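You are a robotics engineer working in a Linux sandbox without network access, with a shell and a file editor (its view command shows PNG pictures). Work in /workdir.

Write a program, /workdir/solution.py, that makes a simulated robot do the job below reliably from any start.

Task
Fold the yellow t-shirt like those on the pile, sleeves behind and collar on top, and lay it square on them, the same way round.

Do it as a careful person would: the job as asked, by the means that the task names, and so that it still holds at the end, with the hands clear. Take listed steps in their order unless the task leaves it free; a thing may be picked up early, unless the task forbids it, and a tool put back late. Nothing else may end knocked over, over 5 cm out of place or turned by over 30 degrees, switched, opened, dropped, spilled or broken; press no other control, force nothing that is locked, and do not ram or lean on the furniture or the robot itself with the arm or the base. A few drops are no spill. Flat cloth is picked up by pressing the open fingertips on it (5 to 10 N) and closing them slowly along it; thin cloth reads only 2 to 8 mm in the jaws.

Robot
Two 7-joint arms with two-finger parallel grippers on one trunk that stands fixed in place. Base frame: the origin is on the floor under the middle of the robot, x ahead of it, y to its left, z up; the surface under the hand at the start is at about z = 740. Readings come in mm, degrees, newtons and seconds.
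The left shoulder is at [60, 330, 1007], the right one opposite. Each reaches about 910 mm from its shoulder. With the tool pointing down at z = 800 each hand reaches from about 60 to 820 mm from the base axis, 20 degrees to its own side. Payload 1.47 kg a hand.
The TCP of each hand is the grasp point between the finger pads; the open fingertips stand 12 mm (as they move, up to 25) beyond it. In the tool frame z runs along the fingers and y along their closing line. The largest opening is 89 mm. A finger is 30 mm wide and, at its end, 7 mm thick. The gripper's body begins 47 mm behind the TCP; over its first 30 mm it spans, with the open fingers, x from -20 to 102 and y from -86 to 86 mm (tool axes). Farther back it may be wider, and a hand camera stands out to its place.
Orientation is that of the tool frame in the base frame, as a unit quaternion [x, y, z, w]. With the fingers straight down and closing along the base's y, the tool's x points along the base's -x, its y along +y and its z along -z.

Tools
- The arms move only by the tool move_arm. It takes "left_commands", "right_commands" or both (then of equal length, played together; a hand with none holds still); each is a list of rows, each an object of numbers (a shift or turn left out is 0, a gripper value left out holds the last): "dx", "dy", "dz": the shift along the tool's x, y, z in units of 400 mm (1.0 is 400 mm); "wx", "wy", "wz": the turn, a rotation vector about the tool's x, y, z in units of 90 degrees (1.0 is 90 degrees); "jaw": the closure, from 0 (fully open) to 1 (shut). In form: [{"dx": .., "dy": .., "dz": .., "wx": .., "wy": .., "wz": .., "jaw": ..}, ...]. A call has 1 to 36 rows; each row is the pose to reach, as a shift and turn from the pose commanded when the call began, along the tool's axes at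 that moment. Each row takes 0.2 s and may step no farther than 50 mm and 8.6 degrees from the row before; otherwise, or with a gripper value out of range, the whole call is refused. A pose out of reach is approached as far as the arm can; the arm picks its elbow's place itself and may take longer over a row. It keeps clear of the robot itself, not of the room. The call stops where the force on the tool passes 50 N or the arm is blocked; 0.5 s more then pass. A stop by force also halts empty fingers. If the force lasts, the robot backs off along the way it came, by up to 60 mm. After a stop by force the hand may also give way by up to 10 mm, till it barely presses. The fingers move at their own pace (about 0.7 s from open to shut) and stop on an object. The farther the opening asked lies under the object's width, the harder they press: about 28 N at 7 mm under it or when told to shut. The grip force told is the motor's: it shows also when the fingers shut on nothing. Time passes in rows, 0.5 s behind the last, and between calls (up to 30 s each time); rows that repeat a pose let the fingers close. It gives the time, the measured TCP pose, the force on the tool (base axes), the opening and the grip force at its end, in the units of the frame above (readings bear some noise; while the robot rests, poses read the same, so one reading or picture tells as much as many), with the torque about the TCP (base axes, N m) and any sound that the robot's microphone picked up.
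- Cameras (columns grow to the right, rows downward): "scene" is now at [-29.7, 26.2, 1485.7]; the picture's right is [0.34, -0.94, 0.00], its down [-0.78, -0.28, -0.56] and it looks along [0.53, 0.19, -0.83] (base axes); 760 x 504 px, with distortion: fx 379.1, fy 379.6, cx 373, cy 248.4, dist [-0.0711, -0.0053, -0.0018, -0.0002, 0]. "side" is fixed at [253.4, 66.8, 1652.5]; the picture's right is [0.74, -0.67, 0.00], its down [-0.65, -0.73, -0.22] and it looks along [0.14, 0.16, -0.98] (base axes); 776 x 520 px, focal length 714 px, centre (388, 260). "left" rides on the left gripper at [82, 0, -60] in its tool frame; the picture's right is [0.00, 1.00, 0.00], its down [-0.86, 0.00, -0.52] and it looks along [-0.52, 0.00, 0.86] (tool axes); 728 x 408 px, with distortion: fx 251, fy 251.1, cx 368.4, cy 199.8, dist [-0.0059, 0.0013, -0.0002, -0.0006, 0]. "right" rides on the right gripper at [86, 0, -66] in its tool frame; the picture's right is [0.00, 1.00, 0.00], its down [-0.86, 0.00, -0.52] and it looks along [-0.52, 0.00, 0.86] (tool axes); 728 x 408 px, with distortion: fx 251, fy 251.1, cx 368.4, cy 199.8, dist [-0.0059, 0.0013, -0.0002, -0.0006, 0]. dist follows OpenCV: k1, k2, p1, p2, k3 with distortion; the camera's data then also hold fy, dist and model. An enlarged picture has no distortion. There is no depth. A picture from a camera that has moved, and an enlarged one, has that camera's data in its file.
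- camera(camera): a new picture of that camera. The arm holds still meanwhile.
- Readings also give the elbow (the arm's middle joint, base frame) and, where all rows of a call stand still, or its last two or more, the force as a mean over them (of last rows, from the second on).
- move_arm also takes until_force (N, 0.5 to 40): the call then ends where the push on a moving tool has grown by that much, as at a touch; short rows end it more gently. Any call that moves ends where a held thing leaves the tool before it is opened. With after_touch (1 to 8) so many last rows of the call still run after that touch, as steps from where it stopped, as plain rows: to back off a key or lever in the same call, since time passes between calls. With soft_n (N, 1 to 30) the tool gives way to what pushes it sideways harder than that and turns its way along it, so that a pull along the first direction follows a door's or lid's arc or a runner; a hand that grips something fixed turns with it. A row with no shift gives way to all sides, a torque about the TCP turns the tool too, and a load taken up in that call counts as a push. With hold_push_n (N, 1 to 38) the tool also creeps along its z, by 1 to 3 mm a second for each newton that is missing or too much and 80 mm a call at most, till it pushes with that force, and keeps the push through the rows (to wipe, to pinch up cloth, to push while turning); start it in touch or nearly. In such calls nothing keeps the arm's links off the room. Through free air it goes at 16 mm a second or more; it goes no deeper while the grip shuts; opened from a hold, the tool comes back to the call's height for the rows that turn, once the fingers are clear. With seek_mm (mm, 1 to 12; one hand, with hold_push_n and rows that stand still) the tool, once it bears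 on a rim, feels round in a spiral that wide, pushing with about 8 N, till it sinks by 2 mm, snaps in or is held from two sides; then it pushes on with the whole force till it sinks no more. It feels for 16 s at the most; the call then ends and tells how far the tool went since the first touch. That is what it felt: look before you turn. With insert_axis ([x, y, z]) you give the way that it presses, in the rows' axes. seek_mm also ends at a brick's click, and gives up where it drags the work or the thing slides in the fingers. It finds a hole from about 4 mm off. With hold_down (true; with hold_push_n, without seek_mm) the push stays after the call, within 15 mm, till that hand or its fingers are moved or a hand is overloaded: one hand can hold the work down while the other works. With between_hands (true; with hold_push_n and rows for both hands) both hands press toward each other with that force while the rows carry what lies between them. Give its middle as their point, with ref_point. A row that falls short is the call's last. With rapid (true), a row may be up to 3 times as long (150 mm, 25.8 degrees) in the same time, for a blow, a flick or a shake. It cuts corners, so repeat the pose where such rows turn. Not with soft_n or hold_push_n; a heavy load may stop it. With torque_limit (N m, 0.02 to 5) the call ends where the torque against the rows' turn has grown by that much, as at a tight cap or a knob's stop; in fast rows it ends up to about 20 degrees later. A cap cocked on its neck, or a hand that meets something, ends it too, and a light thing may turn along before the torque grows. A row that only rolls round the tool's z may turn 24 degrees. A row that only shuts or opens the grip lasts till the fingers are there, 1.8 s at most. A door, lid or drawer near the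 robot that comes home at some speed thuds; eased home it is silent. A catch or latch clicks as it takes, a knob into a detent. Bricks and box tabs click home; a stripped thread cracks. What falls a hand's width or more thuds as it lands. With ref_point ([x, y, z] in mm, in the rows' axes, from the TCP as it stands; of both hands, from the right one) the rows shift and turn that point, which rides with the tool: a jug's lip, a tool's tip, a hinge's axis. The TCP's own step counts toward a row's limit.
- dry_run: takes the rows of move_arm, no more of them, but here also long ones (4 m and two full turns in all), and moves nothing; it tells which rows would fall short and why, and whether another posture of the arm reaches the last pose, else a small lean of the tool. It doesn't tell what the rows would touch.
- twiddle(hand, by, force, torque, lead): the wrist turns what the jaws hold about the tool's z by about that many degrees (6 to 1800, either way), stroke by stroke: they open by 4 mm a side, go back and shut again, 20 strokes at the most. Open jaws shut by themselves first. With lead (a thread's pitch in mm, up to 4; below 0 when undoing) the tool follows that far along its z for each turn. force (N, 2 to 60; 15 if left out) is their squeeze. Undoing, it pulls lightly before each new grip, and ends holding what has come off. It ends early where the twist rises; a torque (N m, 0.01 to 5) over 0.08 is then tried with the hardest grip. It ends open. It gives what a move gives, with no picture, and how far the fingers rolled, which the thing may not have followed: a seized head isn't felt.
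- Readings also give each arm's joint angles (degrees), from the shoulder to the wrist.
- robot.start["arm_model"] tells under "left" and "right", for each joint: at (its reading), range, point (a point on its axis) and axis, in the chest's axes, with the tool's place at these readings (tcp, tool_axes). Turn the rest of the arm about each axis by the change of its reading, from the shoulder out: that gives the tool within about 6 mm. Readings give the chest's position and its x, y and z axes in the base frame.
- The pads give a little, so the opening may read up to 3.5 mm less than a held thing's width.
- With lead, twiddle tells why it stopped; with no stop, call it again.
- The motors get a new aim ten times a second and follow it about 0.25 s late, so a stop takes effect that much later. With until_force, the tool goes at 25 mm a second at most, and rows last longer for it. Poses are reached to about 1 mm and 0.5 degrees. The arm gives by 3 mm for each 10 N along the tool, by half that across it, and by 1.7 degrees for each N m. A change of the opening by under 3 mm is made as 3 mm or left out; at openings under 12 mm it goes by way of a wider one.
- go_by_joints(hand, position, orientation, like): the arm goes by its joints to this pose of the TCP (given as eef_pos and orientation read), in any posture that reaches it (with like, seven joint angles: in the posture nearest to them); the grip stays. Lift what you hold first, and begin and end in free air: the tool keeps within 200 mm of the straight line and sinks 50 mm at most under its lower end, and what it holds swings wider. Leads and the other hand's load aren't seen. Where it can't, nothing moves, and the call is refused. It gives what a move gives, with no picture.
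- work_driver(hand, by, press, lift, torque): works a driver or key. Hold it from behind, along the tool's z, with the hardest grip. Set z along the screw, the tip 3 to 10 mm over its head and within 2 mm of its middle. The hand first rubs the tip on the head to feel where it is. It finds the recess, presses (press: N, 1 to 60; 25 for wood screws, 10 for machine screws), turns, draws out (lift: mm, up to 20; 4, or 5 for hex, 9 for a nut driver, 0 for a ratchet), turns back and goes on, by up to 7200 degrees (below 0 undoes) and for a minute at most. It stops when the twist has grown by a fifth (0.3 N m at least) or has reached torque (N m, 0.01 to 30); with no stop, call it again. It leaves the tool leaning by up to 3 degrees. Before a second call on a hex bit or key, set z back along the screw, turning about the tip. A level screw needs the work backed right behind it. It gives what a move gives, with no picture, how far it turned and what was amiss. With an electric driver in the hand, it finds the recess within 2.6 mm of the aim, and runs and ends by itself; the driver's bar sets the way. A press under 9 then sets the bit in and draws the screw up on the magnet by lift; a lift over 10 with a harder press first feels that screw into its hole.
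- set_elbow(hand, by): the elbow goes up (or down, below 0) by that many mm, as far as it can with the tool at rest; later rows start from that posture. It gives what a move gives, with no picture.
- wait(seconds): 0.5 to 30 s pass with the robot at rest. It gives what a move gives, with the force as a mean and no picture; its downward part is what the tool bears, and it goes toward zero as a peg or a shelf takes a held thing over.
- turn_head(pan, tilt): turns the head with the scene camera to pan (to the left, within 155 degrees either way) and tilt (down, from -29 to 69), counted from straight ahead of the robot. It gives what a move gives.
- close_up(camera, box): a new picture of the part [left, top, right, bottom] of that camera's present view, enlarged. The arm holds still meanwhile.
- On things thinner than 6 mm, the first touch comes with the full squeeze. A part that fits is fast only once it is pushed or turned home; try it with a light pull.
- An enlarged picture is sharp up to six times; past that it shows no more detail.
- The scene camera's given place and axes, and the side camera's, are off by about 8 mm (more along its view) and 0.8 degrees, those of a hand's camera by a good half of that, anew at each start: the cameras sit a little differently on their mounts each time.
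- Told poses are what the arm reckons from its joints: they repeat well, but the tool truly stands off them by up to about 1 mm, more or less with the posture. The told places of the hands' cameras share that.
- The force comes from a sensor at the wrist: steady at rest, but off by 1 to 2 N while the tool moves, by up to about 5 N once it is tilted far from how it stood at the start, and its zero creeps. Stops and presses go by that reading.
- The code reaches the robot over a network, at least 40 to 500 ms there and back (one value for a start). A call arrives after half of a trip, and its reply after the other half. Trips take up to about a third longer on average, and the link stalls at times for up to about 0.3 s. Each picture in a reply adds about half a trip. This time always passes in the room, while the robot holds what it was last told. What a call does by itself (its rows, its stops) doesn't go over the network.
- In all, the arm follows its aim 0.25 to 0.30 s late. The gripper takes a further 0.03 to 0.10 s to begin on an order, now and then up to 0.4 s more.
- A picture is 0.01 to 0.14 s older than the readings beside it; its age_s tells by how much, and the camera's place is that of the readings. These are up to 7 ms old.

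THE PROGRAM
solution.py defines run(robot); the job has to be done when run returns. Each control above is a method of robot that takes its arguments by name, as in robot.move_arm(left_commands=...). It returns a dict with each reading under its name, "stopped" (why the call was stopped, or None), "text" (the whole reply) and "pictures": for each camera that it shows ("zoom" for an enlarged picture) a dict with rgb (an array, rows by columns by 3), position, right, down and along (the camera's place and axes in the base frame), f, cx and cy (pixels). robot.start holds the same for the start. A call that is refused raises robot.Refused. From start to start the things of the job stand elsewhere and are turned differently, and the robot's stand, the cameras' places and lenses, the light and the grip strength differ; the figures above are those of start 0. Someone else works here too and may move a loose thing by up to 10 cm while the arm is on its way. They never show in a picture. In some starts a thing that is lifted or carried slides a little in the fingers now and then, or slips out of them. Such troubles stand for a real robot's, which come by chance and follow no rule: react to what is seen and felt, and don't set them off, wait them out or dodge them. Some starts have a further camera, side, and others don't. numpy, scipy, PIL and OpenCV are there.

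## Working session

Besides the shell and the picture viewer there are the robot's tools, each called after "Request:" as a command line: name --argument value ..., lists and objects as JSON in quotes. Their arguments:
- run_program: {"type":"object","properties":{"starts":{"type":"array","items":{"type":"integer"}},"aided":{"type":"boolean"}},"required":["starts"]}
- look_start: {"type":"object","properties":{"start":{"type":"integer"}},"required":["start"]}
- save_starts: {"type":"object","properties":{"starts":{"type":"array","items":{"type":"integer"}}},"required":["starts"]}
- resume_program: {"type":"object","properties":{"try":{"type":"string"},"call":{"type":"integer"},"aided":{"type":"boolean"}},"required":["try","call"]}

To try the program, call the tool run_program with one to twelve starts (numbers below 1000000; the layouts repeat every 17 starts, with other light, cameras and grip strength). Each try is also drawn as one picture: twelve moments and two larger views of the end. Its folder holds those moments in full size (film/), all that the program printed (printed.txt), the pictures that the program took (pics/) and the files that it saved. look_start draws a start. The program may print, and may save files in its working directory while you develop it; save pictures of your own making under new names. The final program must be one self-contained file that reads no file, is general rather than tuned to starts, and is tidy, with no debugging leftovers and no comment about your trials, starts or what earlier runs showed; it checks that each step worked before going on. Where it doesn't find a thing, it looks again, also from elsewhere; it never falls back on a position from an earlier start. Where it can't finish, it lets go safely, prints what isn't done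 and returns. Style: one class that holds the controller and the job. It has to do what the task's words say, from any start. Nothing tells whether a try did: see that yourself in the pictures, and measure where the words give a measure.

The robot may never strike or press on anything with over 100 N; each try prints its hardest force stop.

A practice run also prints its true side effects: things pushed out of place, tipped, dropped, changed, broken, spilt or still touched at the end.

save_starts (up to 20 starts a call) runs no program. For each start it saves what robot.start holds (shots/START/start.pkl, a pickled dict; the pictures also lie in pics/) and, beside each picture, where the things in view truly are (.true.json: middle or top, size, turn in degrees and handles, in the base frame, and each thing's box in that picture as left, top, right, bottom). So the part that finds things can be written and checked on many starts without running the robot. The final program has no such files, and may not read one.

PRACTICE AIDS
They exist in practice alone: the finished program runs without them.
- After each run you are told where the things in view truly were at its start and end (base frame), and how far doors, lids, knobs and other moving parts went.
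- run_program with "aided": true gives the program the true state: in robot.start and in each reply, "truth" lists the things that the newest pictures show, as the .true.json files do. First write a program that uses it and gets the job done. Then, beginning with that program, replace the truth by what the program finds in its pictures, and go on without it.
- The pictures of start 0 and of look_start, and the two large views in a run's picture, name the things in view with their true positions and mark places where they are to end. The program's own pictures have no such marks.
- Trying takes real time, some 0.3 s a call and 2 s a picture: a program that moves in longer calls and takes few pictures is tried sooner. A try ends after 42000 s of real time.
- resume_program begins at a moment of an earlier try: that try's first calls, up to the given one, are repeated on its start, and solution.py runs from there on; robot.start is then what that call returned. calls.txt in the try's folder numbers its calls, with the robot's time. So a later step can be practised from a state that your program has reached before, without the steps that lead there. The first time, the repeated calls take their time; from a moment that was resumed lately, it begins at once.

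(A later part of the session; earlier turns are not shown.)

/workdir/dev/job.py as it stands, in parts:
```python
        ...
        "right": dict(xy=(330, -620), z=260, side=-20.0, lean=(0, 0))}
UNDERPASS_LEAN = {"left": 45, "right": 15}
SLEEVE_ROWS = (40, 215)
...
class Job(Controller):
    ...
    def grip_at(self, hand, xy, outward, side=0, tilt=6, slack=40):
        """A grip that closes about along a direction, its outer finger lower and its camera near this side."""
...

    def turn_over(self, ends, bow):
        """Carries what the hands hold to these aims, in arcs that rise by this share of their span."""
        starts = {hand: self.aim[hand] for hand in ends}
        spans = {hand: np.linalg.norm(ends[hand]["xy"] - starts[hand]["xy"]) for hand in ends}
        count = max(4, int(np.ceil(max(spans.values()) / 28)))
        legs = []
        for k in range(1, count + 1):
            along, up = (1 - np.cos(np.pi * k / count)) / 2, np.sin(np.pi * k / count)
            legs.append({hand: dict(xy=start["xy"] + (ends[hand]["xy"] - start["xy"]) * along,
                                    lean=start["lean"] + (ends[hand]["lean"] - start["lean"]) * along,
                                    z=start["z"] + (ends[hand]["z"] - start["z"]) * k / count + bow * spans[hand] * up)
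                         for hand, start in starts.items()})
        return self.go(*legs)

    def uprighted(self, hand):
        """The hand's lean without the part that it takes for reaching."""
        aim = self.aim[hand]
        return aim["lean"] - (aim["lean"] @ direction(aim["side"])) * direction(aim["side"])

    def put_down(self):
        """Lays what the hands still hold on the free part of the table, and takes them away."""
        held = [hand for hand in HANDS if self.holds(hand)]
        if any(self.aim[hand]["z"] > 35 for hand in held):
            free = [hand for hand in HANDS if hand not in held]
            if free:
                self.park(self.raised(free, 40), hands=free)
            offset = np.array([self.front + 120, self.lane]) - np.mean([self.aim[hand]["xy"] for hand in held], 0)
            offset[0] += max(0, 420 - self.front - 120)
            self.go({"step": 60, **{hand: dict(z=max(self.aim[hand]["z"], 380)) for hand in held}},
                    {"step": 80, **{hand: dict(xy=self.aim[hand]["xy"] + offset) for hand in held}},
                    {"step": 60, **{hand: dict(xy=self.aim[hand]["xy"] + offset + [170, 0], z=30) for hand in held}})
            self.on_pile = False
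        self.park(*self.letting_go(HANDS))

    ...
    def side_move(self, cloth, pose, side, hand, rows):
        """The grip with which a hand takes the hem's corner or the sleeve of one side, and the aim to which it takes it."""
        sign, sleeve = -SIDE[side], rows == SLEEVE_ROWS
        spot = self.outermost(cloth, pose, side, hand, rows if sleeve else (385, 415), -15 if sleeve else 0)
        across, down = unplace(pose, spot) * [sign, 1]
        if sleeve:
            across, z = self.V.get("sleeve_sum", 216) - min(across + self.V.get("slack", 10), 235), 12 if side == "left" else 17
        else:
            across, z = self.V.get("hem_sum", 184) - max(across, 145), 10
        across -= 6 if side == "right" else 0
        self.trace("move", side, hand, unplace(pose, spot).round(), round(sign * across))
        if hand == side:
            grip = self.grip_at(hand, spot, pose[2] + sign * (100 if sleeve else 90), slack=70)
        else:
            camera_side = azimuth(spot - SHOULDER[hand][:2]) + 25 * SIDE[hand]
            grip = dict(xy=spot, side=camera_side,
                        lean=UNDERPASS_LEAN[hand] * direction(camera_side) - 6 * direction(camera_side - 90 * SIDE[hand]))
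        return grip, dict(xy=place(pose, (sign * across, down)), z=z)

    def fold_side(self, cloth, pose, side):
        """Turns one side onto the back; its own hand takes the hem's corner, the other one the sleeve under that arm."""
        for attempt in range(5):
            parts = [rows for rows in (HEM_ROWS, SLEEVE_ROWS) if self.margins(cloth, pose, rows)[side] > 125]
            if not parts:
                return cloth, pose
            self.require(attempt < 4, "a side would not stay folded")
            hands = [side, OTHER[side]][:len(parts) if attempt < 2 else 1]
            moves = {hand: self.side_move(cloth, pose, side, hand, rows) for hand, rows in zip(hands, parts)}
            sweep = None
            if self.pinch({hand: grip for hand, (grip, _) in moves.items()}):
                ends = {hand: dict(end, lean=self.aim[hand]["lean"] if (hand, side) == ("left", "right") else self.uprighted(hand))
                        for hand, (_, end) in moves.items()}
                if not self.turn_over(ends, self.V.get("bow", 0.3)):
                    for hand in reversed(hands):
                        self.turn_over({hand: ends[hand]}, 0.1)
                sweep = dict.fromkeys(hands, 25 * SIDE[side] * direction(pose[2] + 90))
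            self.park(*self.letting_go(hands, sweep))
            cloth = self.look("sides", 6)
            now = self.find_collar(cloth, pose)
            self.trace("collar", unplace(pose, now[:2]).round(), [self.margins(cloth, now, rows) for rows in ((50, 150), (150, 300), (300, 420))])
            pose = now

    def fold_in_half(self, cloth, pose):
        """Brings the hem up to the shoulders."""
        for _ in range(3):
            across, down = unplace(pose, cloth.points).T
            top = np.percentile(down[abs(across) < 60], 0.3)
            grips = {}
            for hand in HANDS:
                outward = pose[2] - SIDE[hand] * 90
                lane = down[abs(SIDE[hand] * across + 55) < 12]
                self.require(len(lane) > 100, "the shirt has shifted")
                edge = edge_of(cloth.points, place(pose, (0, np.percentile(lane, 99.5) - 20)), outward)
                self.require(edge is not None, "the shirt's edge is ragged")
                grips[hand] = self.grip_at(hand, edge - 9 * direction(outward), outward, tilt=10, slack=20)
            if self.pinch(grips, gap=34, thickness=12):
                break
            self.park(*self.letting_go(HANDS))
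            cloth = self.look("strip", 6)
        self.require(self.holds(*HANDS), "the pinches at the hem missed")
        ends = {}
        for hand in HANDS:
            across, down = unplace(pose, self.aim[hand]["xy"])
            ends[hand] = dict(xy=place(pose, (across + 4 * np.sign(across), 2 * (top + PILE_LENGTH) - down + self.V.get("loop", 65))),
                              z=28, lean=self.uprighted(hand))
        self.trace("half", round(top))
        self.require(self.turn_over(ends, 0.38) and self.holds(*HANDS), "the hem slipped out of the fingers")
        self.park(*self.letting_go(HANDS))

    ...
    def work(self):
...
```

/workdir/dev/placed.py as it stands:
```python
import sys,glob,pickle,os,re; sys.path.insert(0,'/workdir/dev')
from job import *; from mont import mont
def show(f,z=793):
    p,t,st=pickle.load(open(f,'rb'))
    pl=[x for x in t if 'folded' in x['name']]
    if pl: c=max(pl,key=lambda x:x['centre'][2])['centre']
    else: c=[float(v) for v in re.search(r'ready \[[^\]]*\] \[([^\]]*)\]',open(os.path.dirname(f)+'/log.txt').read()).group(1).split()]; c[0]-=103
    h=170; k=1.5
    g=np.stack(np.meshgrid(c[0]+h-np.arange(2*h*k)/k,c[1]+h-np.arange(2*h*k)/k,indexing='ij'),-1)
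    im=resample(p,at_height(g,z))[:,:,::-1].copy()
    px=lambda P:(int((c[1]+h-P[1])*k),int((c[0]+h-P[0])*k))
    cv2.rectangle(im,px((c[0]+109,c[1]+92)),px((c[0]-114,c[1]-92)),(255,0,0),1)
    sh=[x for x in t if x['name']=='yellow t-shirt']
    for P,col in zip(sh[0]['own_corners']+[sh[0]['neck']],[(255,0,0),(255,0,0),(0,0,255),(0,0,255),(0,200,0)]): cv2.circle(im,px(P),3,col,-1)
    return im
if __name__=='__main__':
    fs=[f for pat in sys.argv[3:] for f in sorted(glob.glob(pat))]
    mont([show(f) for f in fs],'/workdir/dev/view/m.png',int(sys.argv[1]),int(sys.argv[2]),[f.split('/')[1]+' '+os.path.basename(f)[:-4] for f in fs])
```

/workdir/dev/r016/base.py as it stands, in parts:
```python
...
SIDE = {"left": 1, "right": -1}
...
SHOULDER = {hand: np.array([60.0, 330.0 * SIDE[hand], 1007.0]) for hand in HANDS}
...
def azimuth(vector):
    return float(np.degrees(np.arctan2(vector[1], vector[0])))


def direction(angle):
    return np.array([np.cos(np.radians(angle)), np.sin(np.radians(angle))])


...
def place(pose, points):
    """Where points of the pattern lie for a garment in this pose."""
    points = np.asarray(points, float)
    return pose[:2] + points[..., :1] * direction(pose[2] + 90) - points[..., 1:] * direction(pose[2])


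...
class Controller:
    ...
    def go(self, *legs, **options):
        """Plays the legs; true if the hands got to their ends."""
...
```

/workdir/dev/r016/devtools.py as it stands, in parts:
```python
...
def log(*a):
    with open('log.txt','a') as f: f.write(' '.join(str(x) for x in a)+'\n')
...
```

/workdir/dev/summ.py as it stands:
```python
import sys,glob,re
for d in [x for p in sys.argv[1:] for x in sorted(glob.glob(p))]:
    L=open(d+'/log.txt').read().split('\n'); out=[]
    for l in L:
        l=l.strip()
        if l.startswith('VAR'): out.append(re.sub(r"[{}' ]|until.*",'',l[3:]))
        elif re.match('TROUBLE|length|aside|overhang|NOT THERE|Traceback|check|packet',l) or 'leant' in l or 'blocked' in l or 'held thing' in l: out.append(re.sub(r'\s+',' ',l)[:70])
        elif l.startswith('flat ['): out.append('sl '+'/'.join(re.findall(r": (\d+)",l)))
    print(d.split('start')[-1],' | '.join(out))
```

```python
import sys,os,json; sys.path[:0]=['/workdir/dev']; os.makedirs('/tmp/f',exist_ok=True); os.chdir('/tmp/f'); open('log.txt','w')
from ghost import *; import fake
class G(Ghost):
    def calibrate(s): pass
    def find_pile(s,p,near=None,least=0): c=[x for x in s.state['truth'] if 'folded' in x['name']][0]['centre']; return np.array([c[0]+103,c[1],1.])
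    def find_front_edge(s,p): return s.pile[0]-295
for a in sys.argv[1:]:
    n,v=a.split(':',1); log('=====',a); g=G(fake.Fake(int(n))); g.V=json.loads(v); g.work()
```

```bash
cd /workdir/dev; python3 - <<'EOF'
s=open('job.py').read()
def rep(a,b,n=1):
    global s
    assert s.count(a)==n,(a,s.count(a)); s=s.replace(a,b)
def between(a,b,new):
    global s
    i=s.index(a); j=s.index(b,i); s=s[:i]+new+s[j:]
between('    def turn_over(self','    def put_down','''    def turn_over(self, ends, bow):
        """Carries what the hands hold to these aims, in arcs that rise by this share of their span."""
        spans = {hand: np.linalg.norm(end["xy"] - self.aim[hand]["xy"]) for hand, end in ends.items()}
        count = max(4, int(np.ceil(max(spans.values()) / 28)))
        legs = [{} for _ in range(count)]
        for hand, end in ends.items():
            start = self.aim[hand]
            end = {"lean": start["lean"] - (start["lean"] @ direction(start["side"])) * direction(start["side"]), **end}
            for share, leg in zip(np.arange(1, count + 1) / count, legs):
                leg[hand] = {key: start[key] + (end[key] - start[key]) * (1 - np.cos(np.pi * share)) / 2 for key in end}
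                leg[hand]["z"] = start["z"] + (end["z"] - start["z"]) * share + bow * spans[hand] * np.sin(np.pi * share)
        return self.go(*legs)

''')
rep('''self.V.get("loop", 65))),
                              z=28, lean=self.uprighted(hand))''','''self.V.get("loop", 65))), z=28)''')
between('''        if hand == side:
            grip = self.grip_at''','''    def fold_side(''','''        end = dict(xy=place(pose, (sign * across, down)), z=z)
        if hand == side:
            return self.grip_at(hand, spot, pose[2] + sign * (100 if sleeve else 90), slack=70), end
        leans = UNDERPASS_LEANS[hand]
        return self.underpass(hand, spot, leans[0]), dict(end, **self.underpass(hand, end["xy"], leans[1]))

    def underpass(self, hand, xy, lean):
        """A grip that keeps the wrist low and away from the other arm."""
        side = azimuth(xy - SHOULDER[hand][:2]) + 25 * SIDE[hand]
        return dict(xy=xy, side=side, lean=lean * direction(side) - 6 * direction(side - 90 * SIDE[hand]))

''')
between('''                ends = {hand: dict(end, lean=''','''                if not self.turn_over(ends''','''                ends = {hand: end for hand, (_, end) in moves.items()}
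''')
rep('UNDERPASS_LEAN = {"left": 45, "right": 15}','UNDERPASS_LEANS = {"left": (45, 35), "right": (15, 0)}  # where the sleeve is taken and where it is laid')
open('job.py','w').write(s)
EOF
cd ..; python3 dev/t_ghost.py '0:{}' '1:{}' '7:{}' '10:{}' '4:{}' '2:{}' '8:{}' '14:{}'; grep -E "=====|SHORT|REFUSED|TROUBLE|NOT" /tmp/f/log.txt | cut -c1-200; awk '/move left left/{p=1} /half/{p=0} p' /tmp/f/log.txt | head -40 | cut -c1-150
```

```text
===== 0:{}
===== 1:{}
===== 7:{}
===== 10:{}
===== 4:{}
===== 2:{}
===== 8:{}
===== 14:{}
   move left left [-150.  400.] -34
   move left right [-233.  106.] 19
   pinch {'left': (array([678., 150.]), 0, array([-0., -6.])), 'right': (array([384., 233.]), 35, array([16.,  4.]))}
#44 move_arm rows 9 wall 0/3 t=89.6
      l [678.1 150.   10.8] F [0.0, 0.0, 0.0] gap 26.000000000000004 0.0 q [14, 46, 0, 84, 8, 50, 9]
      r [384.1 233.   14.2] F [0.0, 0.0, 0.0] gap 26.000000000000004 0.0 q [63, 41, 0, 94, -21, 36, 44]
#45 move_arm rows 9 wall 0/3 t=92.2
      l [678.7 150.    9.5] F [0.0, 0.0, 0.0] gap 2 0.0 q [14, 46, 0, 83, 8, 50, 9]
      r [384.6 233.3  12.9] F [0.0, 0.0, 0.0] gap 2 0.0 q [63, 41, 0, 94, -21, 36, 44]
#46 wait rows 0 wall 0/3 t=92.2
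   pinched {'left': (9.0, 2), 'right': (9.0, 2)}
#47 move_arm rows 10 wall 0/3 t=95.0
      l [678.1  33.8  10.5] F [0.0, 0.0, 0.0] gap 2 0.0 q [24, 54, 0, 69, 7, 55, 20]
      r [383.9 -18.9  12.5] F [0.0, 0.0, 0.0] gap 2 0.0 q [46, 17, 0, 130, -9, 36, 34]
#48 move_arm rows 11 wall 0/3 t=98.0
      l [330. 500. 260.] F [0.0, 0.0, 0.0] gap 21.999999999999993 0.0 q [-32, -31, 0, 136, 0, 75, -12]
      r [ 330. -620.  260.] F [0.0, 0.0, 0.0] gap 21.999999999999993 0.0 q [-47, -16, 0, 124, 0, 72, -27]
   look sides
   collar [-0. -0.] [{'left': 90, 'right': 232}, {'left': 88, 'right': 204}, {'left': 86, 'right': 156}]
   move right right [150. 400.] 28
   move right left [233. 107.] -25
   pinch {'right': (array([ 678., -150.]), 360, array([0., 6.])), 'left': (array([ 384., -233.]), -35, array([ 40., -21.]))}
#49 move_arm rows 8 wall 0/4 t=100.4
      l [ 384.1 -233.    19.8] F [0.0, 0.0, 0.0] gap 26.000000000000004 0.0 q [64, 36, 0, 108, -96, 25, 117]
      r [ 677.9 -150.    10.8] F [0.0, 0.0, 0.0] gap 26.000000000000004 0.0 q [14, 45, 0, 84, 8, 50, 10]
#50 move_arm rows 9 wall 0/4 t=103.0
      l [ 384.6 -233.3   18.6] F [0.0, 0.0, 0.0] gap 2 0.0 q [64, 36, 0, 107, -96, 25, 117]
      r [ 678.5 -150.     9.5] F [0.0, 0.0, 0.0] gap 2 0.0 q [14, 46, 0, 83, 8, 50, 9]
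#51 wait rows 0 wall 0/4 t=103.0
   pinched {'right': (9.0, 2), 'left': (9.0, 2)}
#52 move_arm rows 10 wall 0/4 t=105.8
      l [384.2  25.2  25. ] F [0.0, 0.0, 0.0] gap 2 0.0 q [47, 9, 0, 145, -98, 21, 122]
      r [677.9 -28.   10.5] F [0.0, 0.0, 0.0] gap 2 0.0 q [24, 54, 0, 68, 7, 55, 21]
#53 move_arm rows 12 wall 0/4 t=109.0
      l [330. 500. 260.] F [0.0, 0.0, 0.0] gap 21.999999999999993 0.0 q [-32, -31, 0, 136, 0, 75, -12]
      r [ 330. -620.  260.] F [0.0, 0.0, 0.0] gap 21.999999999999993 0.0 q [-47, -16, 0, 124, 0, 72, -27]
   look sides
   collar [-0.  0.] [{'left': 90, 'right': 90}, {'left': 88, 'right': 88}, {'left': 88, 'right': 88}]
   pinch {'left': (array([696.,  78.]), 0, array([ -0., -10.])), 'right': (array([696., -78.]), 360, array([ 0., 10.]))}
#54 move_arm rows 8 wall 0/4 t=111.4
```

```bash
cd /workdir; mkdir -p dev/r018; cp dev/{base,job,devtools}.py dev/r018; cat > solution.py <<'EOF'
import sys; sys.path.insert(0,'/workdir/dev/r018')
import traceback, os
from devtools import *
class X(Traced,Job): hand_pics=False
A=dict(sleeve_sum=210,hem_sum=184); B=dict(sleeve_sum=220,hem_sum=184); C=dict(sleeve_sum=216,hem_sum=192)
VAR={51:A,52:B,53:C,55:A,57:B,58:C,59:B,61:A,62:B,64:A,65:C,67:C}
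def run(robot):
    g=X(robot); n=int(os.getcwd().split('start')[-1]); g.V=dict(VAR[n],until=130); log('VAR',g.V)
    try: g.work()
    except Exception: log(traceback.format_exc())
EOF
```

```text
(no output)
```

Request:
run_program --starts '[51,52,53,55,57,58,59,61,62,64,65,67]' --aided true

```text
start 51: the program ran to its end; ended at 160 s after 76 calls; force stops 0; side effects: none; picture: runs/018_start51/film.png
truly, at the start (base frame, mm): yellow t-shirt middle [432.0, 152.0, 770.0], its own corners (two of the hem, then the upper outer ends) [[400.0, 146.0, 751.0], [424.0, 136.0, 741.0], [473.0, 57.0, 741.0], [430.0, 255.0, 742.0]], the middle of its top edge [481.0, 160.0, 742.0], 22% lying open; folded yellow t-shirt middle [392.0, 465.0, 771.0], turned -89.0 degrees; folded yellow t-shirt middle [402.0, 469.0, 750.0], turned -91.0 degrees
truly, at the end (base frame, mm): yellow t-shirt middle [380.0, 460.0, 796.0], its own corners (two of the hem, then the upper outer ends) [[505.0, 501.0, 789.0], [490.0, 392.0, 792.0], [384.0, 511.0, 791.0], [403.0, 433.0, 791.0]], the middle of its top edge [489.0, 471.0, 791.0], 27% lying open; folded yellow t-shirt middle [392.0, 465.0, 771.0], turned -89.0 degrees; folded yellow t-shirt middle [402.0, 469.0, 750.0], turned -91.0 degrees

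start 52: the program ran to its end; ended at 229 s after 118 calls; force stops 0; side effects: none; picture: runs/018_start52/film.png
truly, at the start (base frame, mm): yellow t-shirt middle [574.0, -35.0, 770.0], its own corners (two of the hem, then the upper outer ends) [[542.0, -43.0, 751.0], [566.0, -52.0, 741.0], [617.0, -130.0, 741.0], [569.0, 67.0, 742.0]], the middle of its top edge [623.0, -26.0, 742.0], 22% lying open; folded yellow t-shirt middle [542.0, 216.0, 771.0], turned -89.0 degrees; folded yellow t-shirt middle [552.0, 220.0, 750.0], turned -91.0 degrees
truly, at the end (base frame, mm): yellow t-shirt middle [527.0, 211.0, 792.0], its own corners (two of the hem, then the upper outer ends) [[578.0, 331.0, 742.0], [570.0, 140.0, 784.0], [586.0, 237.0, 785.0], [585.0, 187.0, 789.0]], the middle of its top edge [667.0, 203.0, 775.0], 36% lying open; folded yellow t-shirt middle [542.0, 216.0, 771.0], turned -89.0 degrees; folded yellow t-shirt middle [552.0, 220.0, 750.0], turned -92.0 degrees

start 53: the program ran to its end; ended at 199 s after 98 calls; force stops 0; side effects: none; picture: runs/018_start53/film.png
truly, at the start (base frame, mm): yellow t-shirt middle [517.0, -100.0, 770.0], its own corners (two of the hem, then the upper outer ends) [[485.0, -109.0, 751.0], [509.0, -117.0, 741.0], [564.0, -193.0, 741.0], [506.0, 2.0, 742.0]], the middle of its top edge [564.0, -89.0, 742.0], 22% lying open; folded yellow t-shirt middle [442.0, 215.0, 771.0], turned -89.0 degrees; folded yellow t-shirt middle [452.0, 220.0, 750.0], turned -91.0 degrees
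truly, at the end (base frame, mm): yellow t-shirt middle [425.0, 221.0, 796.0], its own corners (two of the hem, then the upper outer ends) [[508.0, 264.0, 789.0], [506.0, 158.0, 786.0], [431.0, 263.0, 797.0], [436.0, 195.0, 809.0]], the middle of its top edge [552.0, 236.0, 783.0], 30% lying open; folded yellow t-shirt middle [442.0, 215.0, 771.0], turned -89.0 degrees; folded yellow t-shirt middle [452.0, 220.0, 750.0], turned -91.0 degrees

start 55: the program ran to its end; ended at 125 s after 66 calls; force stops 0; side effects: none; picture: runs/018_start55/film.png
truly, at the start (base frame, mm): yellow t-shirt middle [602.0, -45.0, 770.0], its own corners (two of the hem, then the upper outer ends) [[569.0, -47.0, 751.0], [591.0, -60.0, 741.0], [628.0, -146.0, 741.0], [615.0, 57.0, 742.0]], the middle of its top edge [651.0, -45.0, 742.0], 22% lying open; folded yellow t-shirt middle [492.0, 266.0, 771.0], turned -89.0 degrees; folded yellow t-shirt middle [502.0, 270.0, 750.0], turned -91.0 degrees
truly, at the end (base frame, mm): yellow t-shirt middle [473.0, 262.0, 796.0], its own corners (two of the hem, then the upper outer ends) [[559.0, 306.0, 812.0], [578.0, 209.0, 795.0], [483.0, 322.0, 792.0], [498.0, 229.0, 794.0]], the middle of its top edge [581.0, 258.0, 795.0], 26% lying open; folded yellow t-shirt middle [492.0, 266.0, 771.0], turned -89.0 degrees; folded yellow t-shirt middle [502.0, 270.0, 750.0], turned -92.0 degrees

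start 57: the program ran to its end; ended at 168 s after 76 calls; force stops 0; side effects: none; picture: runs/018_start57/film.png
truly, at the start (base frame, mm): yellow t-shirt middle [614.0, -16.0, 770.0], its own corners (two of the hem, then the upper outer ends) [[586.0, -34.0, 751.0], [612.0, -34.0, 741.0], [689.0, -87.0, 741.0], [570.0, 78.0, 742.0]], the middle of its top edge [655.0, 11.0, 742.0], 22% lying open; folded yellow t-shirt middle [492.0, 266.0, 771.0], turned -89.0 degrees; folded yellow t-shirt middle [502.0, 270.0, 750.0], turned -91.0 degrees
truly, at the end (base frame, mm): yellow t-shirt middle [476.0, 278.0, 794.0], its own corners (two of the hem, then the upper outer ends) [[551.0, 317.0, 807.0], [556.0, 209.0, 787.0], [520.0, 326.0, 791.0], [500.0, 252.0, 803.0]], the middle of its top edge [597.0, 281.0, 783.0], 30% lying open; folded yellow t-shirt middle [497.0, 272.0, 771.0], turned -93.0 degrees; folded yellow t-shirt middle [502.0, 270.0, 750.0], turned -92.0 degrees

start 58: the program ran to its end; ended at 154 s after 74 calls; force stops 0; side effects: none; picture: runs/018_start58/film.png
truly, at the start (base frame, mm): yellow t-shirt middle [386.0, -69.0, 770.0], its own corners (two of the hem, then the upper outer ends) [[361.0, -91.0, 751.0], [387.0, -87.0, 741.0], [470.0, -129.0, 741.0], [329.0, 17.0, 742.0]], the middle of its top edge [423.0, -37.0, 742.0], 22% lying open; folded yellow t-shirt middle [392.0, 215.0, 771.0], turned -89.0 degrees; folded yellow t-shirt middle [402.0, 220.0, 750.0], turned -91.0 degrees
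truly, at the end (base frame, mm): yellow t-shirt middle [478.0, -161.0, 745.0], its own corners (two of the hem, then the upper outer ends) [[697.0, -115.0, 750.0], [703.0, -295.0, 742.0], [356.0, -377.0, 748.0], [373.0, -166.0, 751.0]], the middle of its top edge [283.0, -124.0, 742.0], 77% lying open

start 59: the program ran to its end; ended at 142 s after 66 calls; force stops 0; side effects: none; picture: runs/018_start59/film.png
truly, at the start (base frame, mm): yellow t-shirt middle [533.0, 65.0, 770.0], its own corners (two of the hem, then the upper outer ends) [[502.0, 56.0, 751.0], [526.0, 48.0, 741.0], [582.0, -27.0, 741.0], [522.0, 167.0, 742.0]], the middle of its top edge [581.0, 77.0, 742.0], 22% lying open; folded yellow t-shirt middle [442.0, 365.0, 771.0], turned -89.0 degrees; folded yellow t-shirt middle [452.0, 370.0, 750.0], turned -91.0 degrees
truly, at the end (base frame, mm): yellow t-shirt middle [433.0, 369.0, 793.0], its own corners (two of the hem, then the upper outer ends) [[535.0, 457.0, 779.0], [535.0, 308.0, 790.0], [451.0, 411.0, 793.0], [476.0, 326.0, 796.0]], the middle of its top edge [549.0, 349.0, 783.0], 29% lying open; folded yellow t-shirt middle [442.0, 365.0, 771.0], turned -89.0 degrees; folded yellow t-shirt middle [452.0, 370.0, 750.0], turned -91.0 degrees

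start 61: the program ran to its end; ended at 160 s after 78 calls; force stops 0; side effects: none; picture: runs/018_start61/film.png
truly, at the start (base frame, mm): yellow t-shirt middle [599.0, -4.0, 770.0], its own corners (two of the hem, then the upper outer ends) [[571.0, -22.0, 751.0], [597.0, -22.0, 741.0], [673.0, -76.0, 741.0], [556.0, 90.0, 742.0]], the middle of its top edge [640.0, 22.0, 742.0], 22% lying open; folded yellow t-shirt middle [592.0, 266.0, 771.0], turned -89.0 degrees; folded yellow t-shirt middle [602.0, 270.0, 750.0], turned -91.0 degrees
truly, at the end (base frame, mm): yellow t-shirt middle [573.0, 273.0, 794.0], its own corners (two of the hem, then the upper outer ends) [[684.0, 310.0, 792.0], [689.0, 212.0, 789.0], [556.0, 311.0, 797.0], [599.0, 238.0, 793.0]], the middle of its top edge [683.0, 291.0, 793.0], 28% lying open; folded yellow t-shirt middle [592.0, 266.0, 771.0], turned -89.0 degrees; folded yellow t-shirt middle [602.0, 270.0, 750.0], turned -91.0 degrees

start 62: the program ran to its end; ended at 128 s after 64 calls; force stops 0; side effects: none; picture: runs/018_start62/film.png
truly, at the start (base frame, mm): yellow t-shirt middle [589.0, -5.0, 770.0], its own corners (two of the hem, then the upper outer ends) [[556.0, -9.0, 751.0], [579.0, -20.0, 741.0], [623.0, -103.0, 741.0], [593.0, 98.0, 742.0]], the middle of its top edge [638.0, 0.0, 742.0], 22% lying open; folded yellow t-shirt middle [592.0, 266.0, 771.0], turned -89.0 degrees; folded yellow t-shirt middle [602.0, 270.0, 750.0], turned -91.0 degrees
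truly, at the end (base frame, mm): yellow t-shirt middle [578.0, 257.0, 795.0], its own corners (two of the hem, then the upper outer ends) [[671.0, 318.0, 811.0], [697.0, 186.0, 790.0], [588.0, 317.0, 793.0], [607.0, 231.0, 798.0]], the middle of its top edge [680.0, 255.0, 800.0], 27% lying open; folded yellow t-shirt middle [592.0, 266.0, 771.0], turned -89.0 degrees; folded yellow t-shirt middle [602.0, 270.0, 750.0], turned -91.0 degrees

start 64: the program ran to its end; ended at 151 s after 72 calls; force stops 0; side effects: none; picture: runs/018_start64/film.png
truly, at the start (base frame, mm): yellow t-shirt middle [519.0, -68.0, 770.0], its own corners (two of the hem, then the upper outer ends) [[486.0, -77.0, 751.0], [511.0, -85.0, 741.0], [564.0, -161.0, 741.0], [510.0, 34.0, 742.0]], the middle of its top edge [566.0, -58.0, 742.0], 22% lying open; folded yellow t-shirt middle [392.0, 215.0, 771.0], turned -89.0 degrees; folded yellow t-shirt middle [402.0, 220.0, 750.0], turned -91.0 degrees
truly, at the end (base frame, mm): yellow t-shirt middle [377.0, 217.0, 795.0], its own corners (two of the hem, then the upper outer ends) [[463.0, 259.0, 791.0], [484.0, 137.0, 789.0], [391.0, 278.0, 794.0], [399.0, 189.0, 791.0]], the middle of its top edge [492.0, 225.0, 787.0], 28% lying open; folded yellow t-shirt middle [392.0, 215.0, 771.0], turned -89.0 degrees; folded yellow t-shirt middle [402.0, 220.0, 750.0], turned -91.0 degrees

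start 65: the program ran to its end; ended at 159 s after 68 calls; force stops 0; side effects: none; picture: runs/018_start65/film.png
truly, at the start (base frame, mm): yellow t-shirt middle [392.0, -28.0, 770.0], its own corners (two of the hem, then the upper outer ends) [[360.0, -38.0, 751.0], [384.0, -45.0, 741.0], [441.0, -119.0, 741.0], [379.0, 74.0, 742.0]], the middle of its top edge [439.0, -16.0, 742.0], 22% lying open; folded yellow t-shirt middle [392.0, 265.0, 771.0], turned -89.0 degrees; folded yellow t-shirt middle [402.0, 270.0, 750.0], turned -91.0 degrees
truly, at the end (base frame, mm): yellow t-shirt middle [378.0, 261.0, 795.0], its own corners (two of the hem, then the upper outer ends) [[467.0, 309.0, 800.0], [465.0, 208.0, 786.0], [395.0, 319.0, 800.0], [422.0, 237.0, 799.0]], the middle of its top edge [498.0, 269.0, 783.0], 29% lying open; folded yellow t-shirt middle [392.0, 265.0, 771.0], turned -89.0 degrees; folded yellow t-shirt middle [402.0, 270.0, 750.0], turned -91.0 degrees

start 67: the program ran to its end; ended at 143 s after 70 calls; force stops 0; side effects: none; picture: runs/018_start67/film.png
truly, at the start (base frame, mm): yellow t-shirt middle [582.0, -29.0, 770.0], its own corners (two of the hem, then the upper outer ends) [[549.0, -31.0, 751.0], [572.0, -44.0, 741.0], [610.0, -129.0, 741.0], [592.0, 73.0, 742.0]], the middle of its top edge [631.0, -27.0, 742.0], 22% lying open; folded yellow t-shirt middle [592.0, 266.0, 771.0], turned -89.0 degrees; folded yellow t-shirt middle [602.0, 270.0, 750.0], turned -91.0 degrees
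truly, at the end (base frame, mm): yellow t-shirt middle [571.0, 271.0, 793.0], its own corners (two of the hem, then the upper outer ends) [[647.0, 382.0, 742.0], [676.0, 191.0, 797.0], [513.0, 236.0, 787.0], [624.0, 262.0, 787.0]], the middle of its top edge [688.0, 263.0, 783.0], 31% lying open; folded yellow t-shirt middle [592.0, 266.0, 771.0], turned -89.0 degrees; folded yellow t-shirt middle [602.0, 270.0, 750.0], turned -91.0 degrees
```

```bash
cd /workdir; python3 dev/summ.py 'runs/018_*'; python3 dev/placed.py 4 450 'runs/018_start*/v*placed.pkl'; cp dev/view/m.png dev/view/p.png; grep -H "drawn\|collar \[" runs/018_*/log.txt | sed -e "s/runs.018_start//; s/.log.txt: *//; s/'left': //g; s/'right': //g; s/array//g" | cut -c1-100
```

```text
51 sleeve_sum:210,hem_sum:184, | sl 180/150 | sl 231/229 | NOT THERE | length 204 6 [-83. 99.] 211 0.81 | aside 10 | overhang [0, 0, 0, 0] [14 0]
52 sleeve_sum:220,hem_sum:184, | sl 233/232 | NOT THERE | TROUBLE a side would not stay folded | sl 187/233 | sl 231/245 | length 213 0 [-103. 100.] 230 0.69 | aside 17 | overhang [244, 0, 0, 0] [-20 -11]
53 sleeve_sum:216,hem_sum:192, | sl 228/148 | sl 241/160 | sl 192/214 | sl 217/230 | NOT THERE | #66 move_arm rows 8 wall 49/3090 t=127.2 STOP stopped in row 4 (left h | NOT THERE | length 213 17 [-80. 110.] 225 0.64 | aside -13 | overhang [0, 0, 0, 0] [ 18 -11]
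55 sleeve_sum:210,hem_sum:184, | sl 230/239 | length 202 6 [-84. 95.] 216 0.84 | aside 17 | overhang [0, 0, 0, 0] [-18 3]
57 sleeve_sum:220,hem_sum:184, | sl 203/200 | sl 237/210 | length 216 2 [-99. 96.] 224 0.64 | aside -10 | overhang [0, 0, 0, 0] [20 -8]
58 sleeve_sum:216,hem_sum:192, | sl 209/225 | sl 239/246 | NOT THERE | NOT THERE | TROUBLE the shirt has shifted | NOT THERE
59 sleeve_sum:220,hem_sum:184, | sl 225/229 | NOT THERE | length 208 -4 [-96. 88.] 215 0.79 | aside -10 | overhang [0, 0, 0, 0] [-14 -1]
61 sleeve_sum:210,hem_sum:184, | sl 233/210 | sl 237/242 | length 207 -9 [-101. 85.] 216 0.73 | aside 0 | overhang [0, 0, 0, 0] [20 14]
62 sleeve_sum:220,hem_sum:184, | sl 235/234 | length 199 -4 [-107. 94.] 207 0.55 | aside 11 | overhang [84, 0, 0, 0] [-12 9]
64 sleeve_sum:210,hem_sum:184, | sl 224/194 | sl 235/223 | NOT THERE | length 204 -1 [-93. 91.] 210 0.88 | aside 1 | overhang [0, 0, 0, 0] [6 3]
65 sleeve_sum:216,hem_sum:192, | sl 229/231 | length 212 -1 [-92. 93.] 218 0.74 | aside 11 | overhang [0, 0, 0, 0] [-8 -8]
67 sleeve_sum:216,hem_sum:192, | sl 232/203 | sl 241/213 | length 212 5 [-101. 108.] 220 0.68 | aside -1 | overhang [664, 124, 0, 0] [ 6 10]
51collar [ 0. -3.] [{87, 233}, {88, 202}, {88, 151}]
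51collar [2. 4.] [{84, 75}, {81, 77}, {78, 82}]
52collar [-6. -2.] [{236, 238}, {209, 204}, {153, 153}]
52collar [-6.  1.] [{237, 239}, {209, 205}, {153, 154}]
52collar [-7.  9.] [{218, 245}, {212, 206}, {84, 160}]
52collar [-1. -0.] [{215, 246}, {208, 207}, {84, 161}]
52drawn [([-243.,  103.]), ([244., 102.])]
52collar [ 9. -7.] [{115, 239}, {107, 194}, {105, 136}]
52collar [ 2. -2.] [{114, 89}, {109, 86}, {109, 80}]
53drawn [([-232.,  109.]), ([167., 132.])]
53drawn [([-226.,  107.]), ([236., 112.])]
53collar [ 13. -10.] [{97, 223}, {111, 204}, {131, 135}]
53collar [-1.  1.] [{98, 228}, {98, 205}, {85, 152}]
53collar [4. 0.] [{95, 81}, {95, 80}, {83, 86}]
55collar [-1. -3.] [{90, 239}, {90, 209}, {93, 148}]
55collar [8. 5.] [{91, 78}, {88, 76}, {85, 83}]
57drawn [([-244.,  104.]), ([243., 103.])]
57collar [ 1. -7.] [{105, 237}, {99, 195}, {92, 156}]
57collar [ 4. -3.] [{103, 84}, {98, 79}, {91, 85}]
58drawn [([-245.,  102.]), ([245., 101.])]
58collar [-7. -3.] [{94, 249}, {89, 216}, {88, 161}]
59collar [-3. -3.] [{87, 236}, {90, 203}, {91, 149}]
59collar [10.  3.] [{90, 81}, {96, 77}, {97, 74}]
61drawn [([-245.,  102.]), ([245., 102.])]
61collar [-3. -4.] [{243, 234}, {215, 204}, {162, 149}]
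61collar [-8. -2.] [{97, 237}, {93, 208}, {85, 152}]
61collar [14.  1.] [{102, 75}, {100, 70}, {94, 71}]
62collar [-7.  3.] [{103, 241}, {92, 204}, {81, 154}]
62collar [1. 2.] [{100, 84}, {91, 84}, {81, 89}]
64drawn [([-243.,  102.]), ([241., 102.])]
64collar [  3. -15.] [{98, 236}, {95, 196}, {89, 142}]
64collar [1. 0.] [{97, 82}, {92, 78}, {85, 75}]
65collar [-7. -2.] [{86, 240}, {85, 204}, {87, 152}]
65collar [3. 3.] [{85, 81}, {82, 82}, {78, 89}]
67drawn [([-244.,  103.]), ([244., 103.])]
67collar [ 7. -9.] [{113, 178}, {109, 205}, {104, 143}]
67collar [ 2. -1.] [{109, 99}, {106, 90}, {103, 87}]
```

View /workdir/dev/view/p.png

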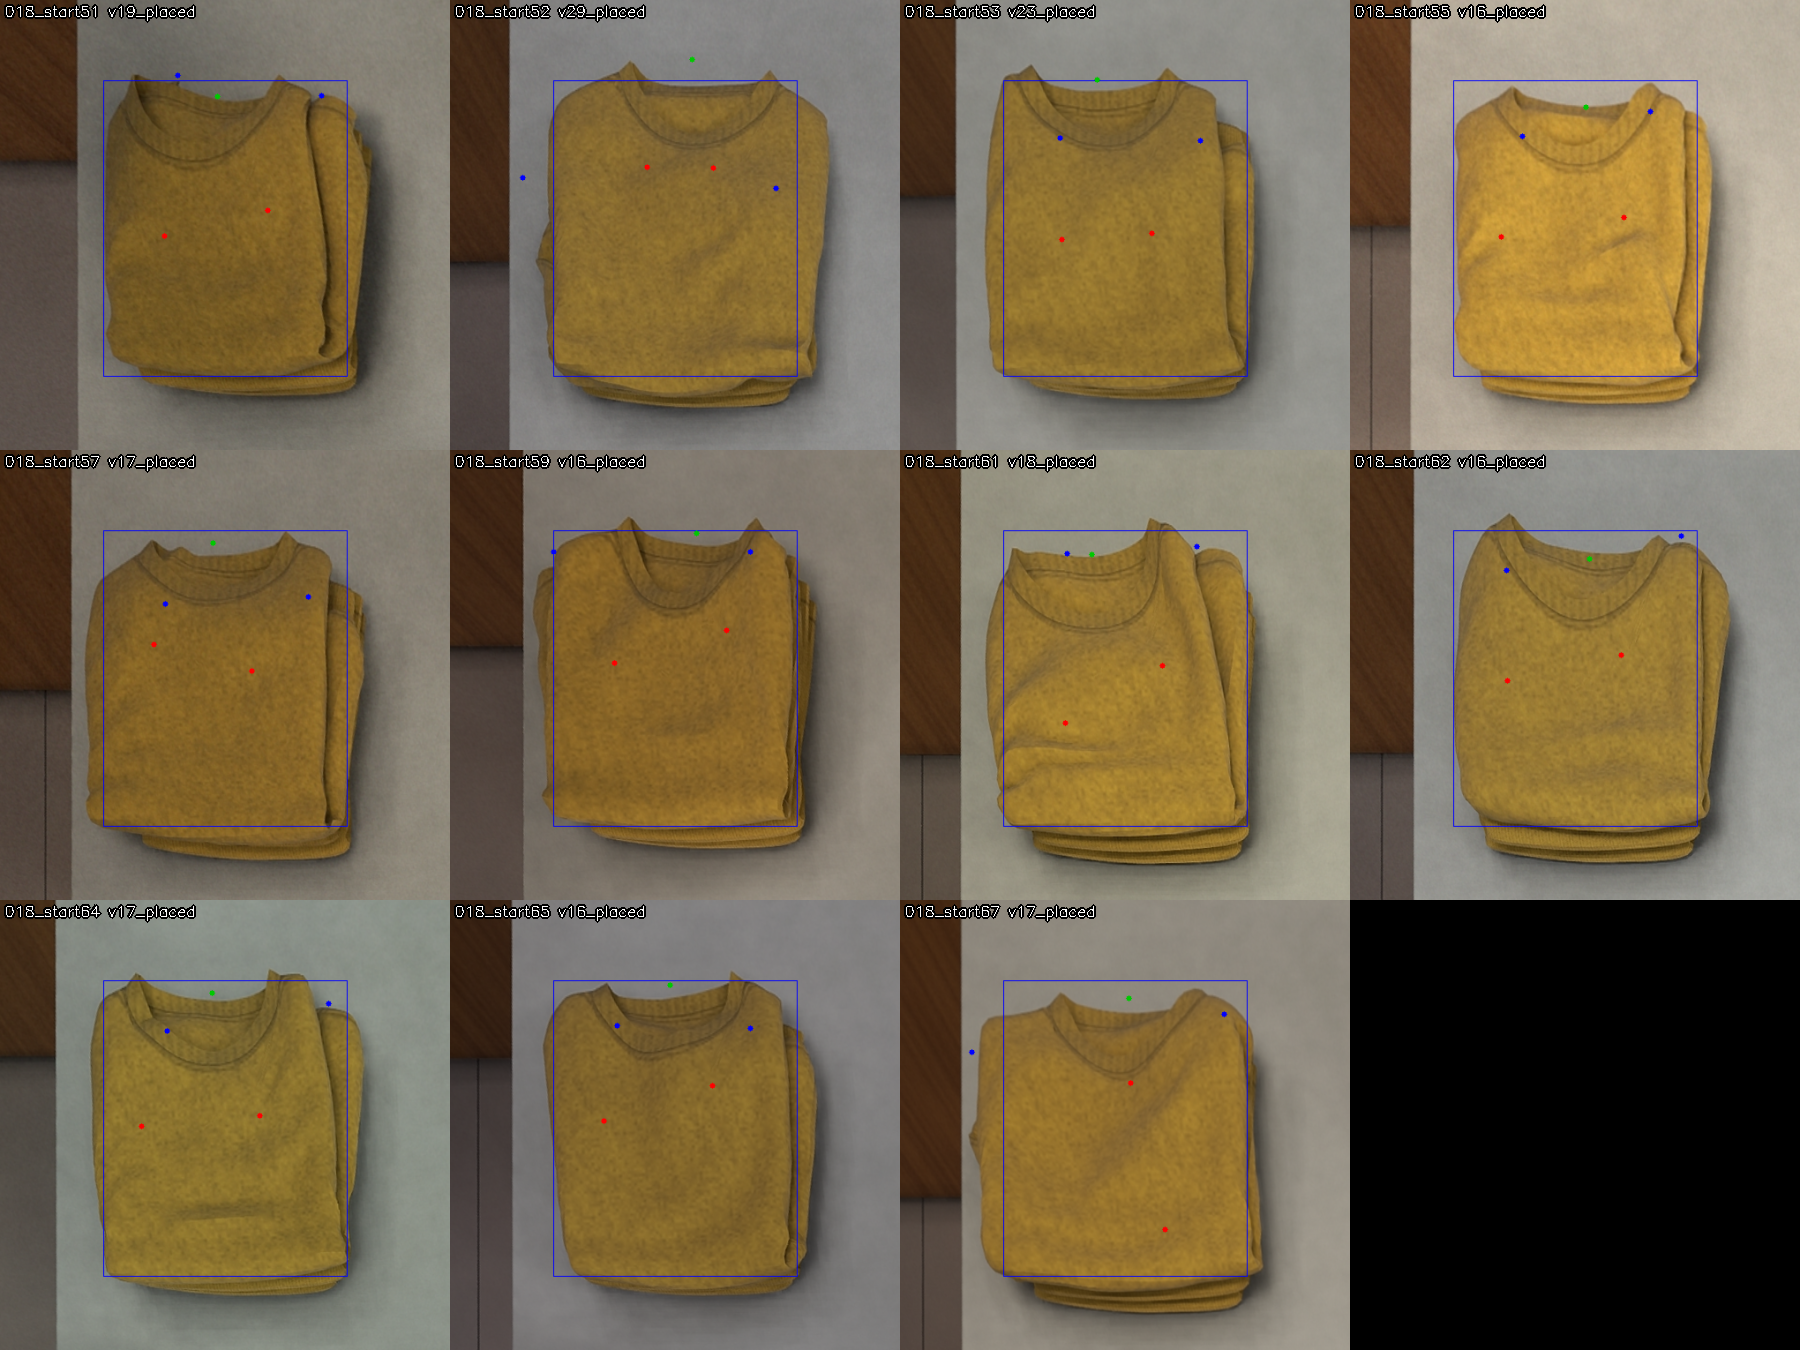

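```bash
cd /workdir; for n in 51 52 53 58 59 64; do echo == $n; grep -B4 "NOT THERE" runs/018_start$n/log.txt | grep -v "^--\|NOT THERE\|pinched" | cut -c1-290; done; grep -A12 "move left left" runs/018_start52/log.txt | head -30 | cut -c1-170
```

```text
== 51
   pinch {'left': (array([700.,  64.]), 3, array([  0., -10.])), 'right': (array([687., -74.]), 363, array([-0., 10.]))}
#59 move_arm rows 8 wall 16/2691 t=122.5
      l [698.3  66.2  16.7] F [0.1, 0.1, -1.1] gap 34.0 0.0 q [17, 54, 4, 69, 7, 54, 18]
      r [686.9 -78.1  11.5] F [0.3, 0.3, -0.7] gap 34.3 0.1 q [-14, 67, 56, 70, -46, 63, 37]
== 52
   pinch {'left': (array([710.,  67.]), 12, array([ 1., -6.])), 'right': (array([401.,  87.]), 26, array([16.,  1.]))}
#41 move_arm rows 8 wall 20/1703 t=70.7
      l [706.9  69.    2.6] F [-0.4, -0.3, -0.3] gap 25.2 0.1 q [10, 59, 17, 64, -12, 56, 37]
      r [397.7  85.2  12.5] F [0.3, -0.3, -0.4] gap 25.2 0.0 q [23, 28, 32, 121, -51, 34, 68]
== 53
   pinch {'left': (array([668.,  -6.]), -3, array([-0., -6.])), 'right': (array([377.,  71.]), 27, array([16.,  1.]))}
#63 move_arm rows 8 wall 12/2930 t=121.9
      l [668.9  -0.8   2. ] F [-1.9, 1.3, 7.8] gap 25.2 0.1 q [11, 60, 27, 64, -21, 59, 34]
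      r [377.4  70.8  12.9] F [0.4, 0.1, 0.1] gap 24.4 0.1 q [10, 30, 46, 125, -61, 37, 74]
#66 move_arm rows 8 wall 49/3090 t=127.2 STOP stopped in row 4 (left hand): the held thing left the tool; the commanded pose is now the measured one
      l [666.6 -52.2  33.8] F [0.4, 0.0, 0.0] gap 0.0 22.7 q [16, 59, 27, 61, -21, 58, 37]
      r [374.1 -31.6  71.3] F [0.4, -0.1, 0.2] gap 2.4 28.0 q [-17, 5, 64, 139, -22, 35, 46]
== 58
   pinch {'right': (array([ 659., -290.]), 357, array([0., 6.])), 'left': (array([ 364., -372.]), -42, array([ 38., -25.]))}
#71 move_arm rows 9 wall 8/3719 t=150.0 left hand out of reach, approached as far as the arm can: row 7 (row 7: the arm would meet the other arm; short by 24.0 mm and 2.0 degrees)
      l [ 364.2 -348.    94.9] F [0.8, -0.6, 1.0] gap 25.2 0.1 q [-78, -50, 139, 94, -6, 12, 48]
      r [ 660.  -291.5   82.6] F [0.0, -0.6, 0.0] gap 25.2 0.2 q [0, 32, 1, 94, 6, 54, 1]
#72 move_arm rows 11 wall 5/3723 t=152.3 left hand out of reach, approached as far as the arm can: row 3 (row 3: the arm would meet the other arm; short by 34.0 mm and 0.0 degrees)
      l [ 361.8 -346.9   95.7] F [1.4, -0.2, 0.7] gap 22.5 0.0 q [-77, -50, 138, 95, -6, 12, 48]
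      r [ 660.1 -290.2  117.6] F [-0.2, 0.0, -0.2] gap 22.1 0.0 q [0, 29, 1, 92, 6, 59, 1]
   TROUBLE the shirt has shifted
#74 move_arm rows 11 wall 3/3729 t=154.3 left hand out of reach, approached as far as the arm can: row 3 (row 3: the arm would meet the other arm; short by 30.0 mm and 0.0 degrees)
      l [ 361.9 -346.9  101.4] F [1.3, -0.4, 0.5] gap 22.5 0.1 q [-76, -49, 138, 95, -6, 12, 48]
      r [ 659.6 -291.4  152.3] F [-0.5, 0.0, 0.0] gap 22.1 0.0 q [0, 27, 1, 89, 6, 64, 2]
== 59
   pinch {'left': (array([675., 144.]), 1, array([ 0., -6.])), 'right': (array([376., 217.]), 35, array([16.,  4.]))}
#40 move_arm rows 9 wall 30/1810 t=79.2
      l [670.4 145.9   4.3] F [0.6, 0.0, 0.3] gap 25.2 0.1 q [8, 46, 9, 85, -1, 49, 16]
      r [376.4 214.4  12.3] F [0.0, 0.2, -0.1] gap 24.4 0.0 q [31, 46, 39, 96, -57, 48, 64]
== 64
   pinch {'left': (array([698.,  -2.]), 0, array([ 5., -6.])), 'right': (array([393.,  87.]), 26, array([16.,  1.]))}
#45 move_arm rows 8 wall 36/2031 t=88.7
      l [698.3   2.9   5.5] F [-0.4, 0.1, 0.2] gap 24.4 0.0 q [16, 59, 18, 63, -16, 52, 33]
      r [395.7  84.1   9.6] F [-0.1, -0.3, -0.7] gap 24.8 0.1 q [18, 30, 37, 120, -56, 36, 70]
   move left left [-152.  401.] -32
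   move left right [-237.  102.] 15
   pinch {'left': (array([710.,  67.]), 12, array([ 1., -6.])), 'right': (array([401.,  87.]), 26, array([16.,  1.]))}
#41 move_arm rows 8 wall 20/1703 t=70.7
      l [706.9  69.    2.6] F [-0.4, -0.3, -0.3] gap 25.2 0.1 q [10, 59, 17, 64, -12, 56, 37]
      r [397.7  85.2  12.5] F [0.3, -0.3, -0.4] gap 25.2 0.0 q [23, 28, 32, 121, -51, 34, 68]
   NOT THERE
#42 move_arm rows 9 wall 78/1782 t=73.2
      l [709.9  67.5   1.7] F [-1.0, -0.3, 7.5] gap 2.3 24.6 q [10, 59, 17, 63, -12, 56, 37]
      r [405.2  88.3   4.9] F [0.2, -1.1, 6.6] gap 0.0 20.4 q [24, 30, 30, 119, -53, 34, 68]
   pinched {'left': (1.2, 2.3), 'right': (1.0, 0.0)}
#43 move_arm rows 10 wall 39/1821 t=76.1
      l [328.4 499.3 260. ] F [-0.1, 0.4, 0.1] gap 22.3 0.2 q [-26, -32, -5, 136, -3, 75, -9]
--
   move left left [-150.  400.] -34
   move left right [-236.  105.] 15
   pinch {'left': (array([707.,  70.]), 12, array([ 1., -6.])), 'right': (array([400.,  92.]), 26, array([16.,  1.]))}
#45 move_arm rows 8 wall 14/1837 t=79.2
      l [706.1  69.4   7.7] F [-0.5, 0.0, -0.4] gap 25.2 0.0 q [10, 58, 17, 64, -11, 56, 37]
      r [399.8  91.    9.9] F [0.4, -0.5, -0.1] gap 24.8 0.0 q [25, 29, 30, 119, -50, 34, 67]
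#46 move_arm rows 9 wall 67/1904 t=81.7
      l [709.9  66.7   1.7] F [-0.9, -0.4, 6.9] gap 2.3 25.2 q [10, 59, 17, 64, -11, 55, 37]
      r [404.7  93.5   4.9] F [-1.4, -1.2, 8.0] gap 0.0 17.8 q [26, 30, 29, 118, -52, 34, 68]
   pinched {'left': (1.1, 2.3), 'right': (1.0, 0.0)}
#47 move_arm rows 10 wall 44/1949 t=84.7
      l [329.4 499.8 258. ] F [-0.2, 0.4, -0.2] gap 21.6 0.0 q [-26, -32, -5, 136, -3, 75, -9]
      r [ 328.2 -619.9  256.5] F [-0.1, -0.4, -0.2] gap 22.0 0.0 q [-18, -18, -25, 124, -8, 72, -20]
--
   move left left [-148.  400.] -36
   pinch {'left': (array([708.,  74.]), 12, array([ 1., -6.]))}
```

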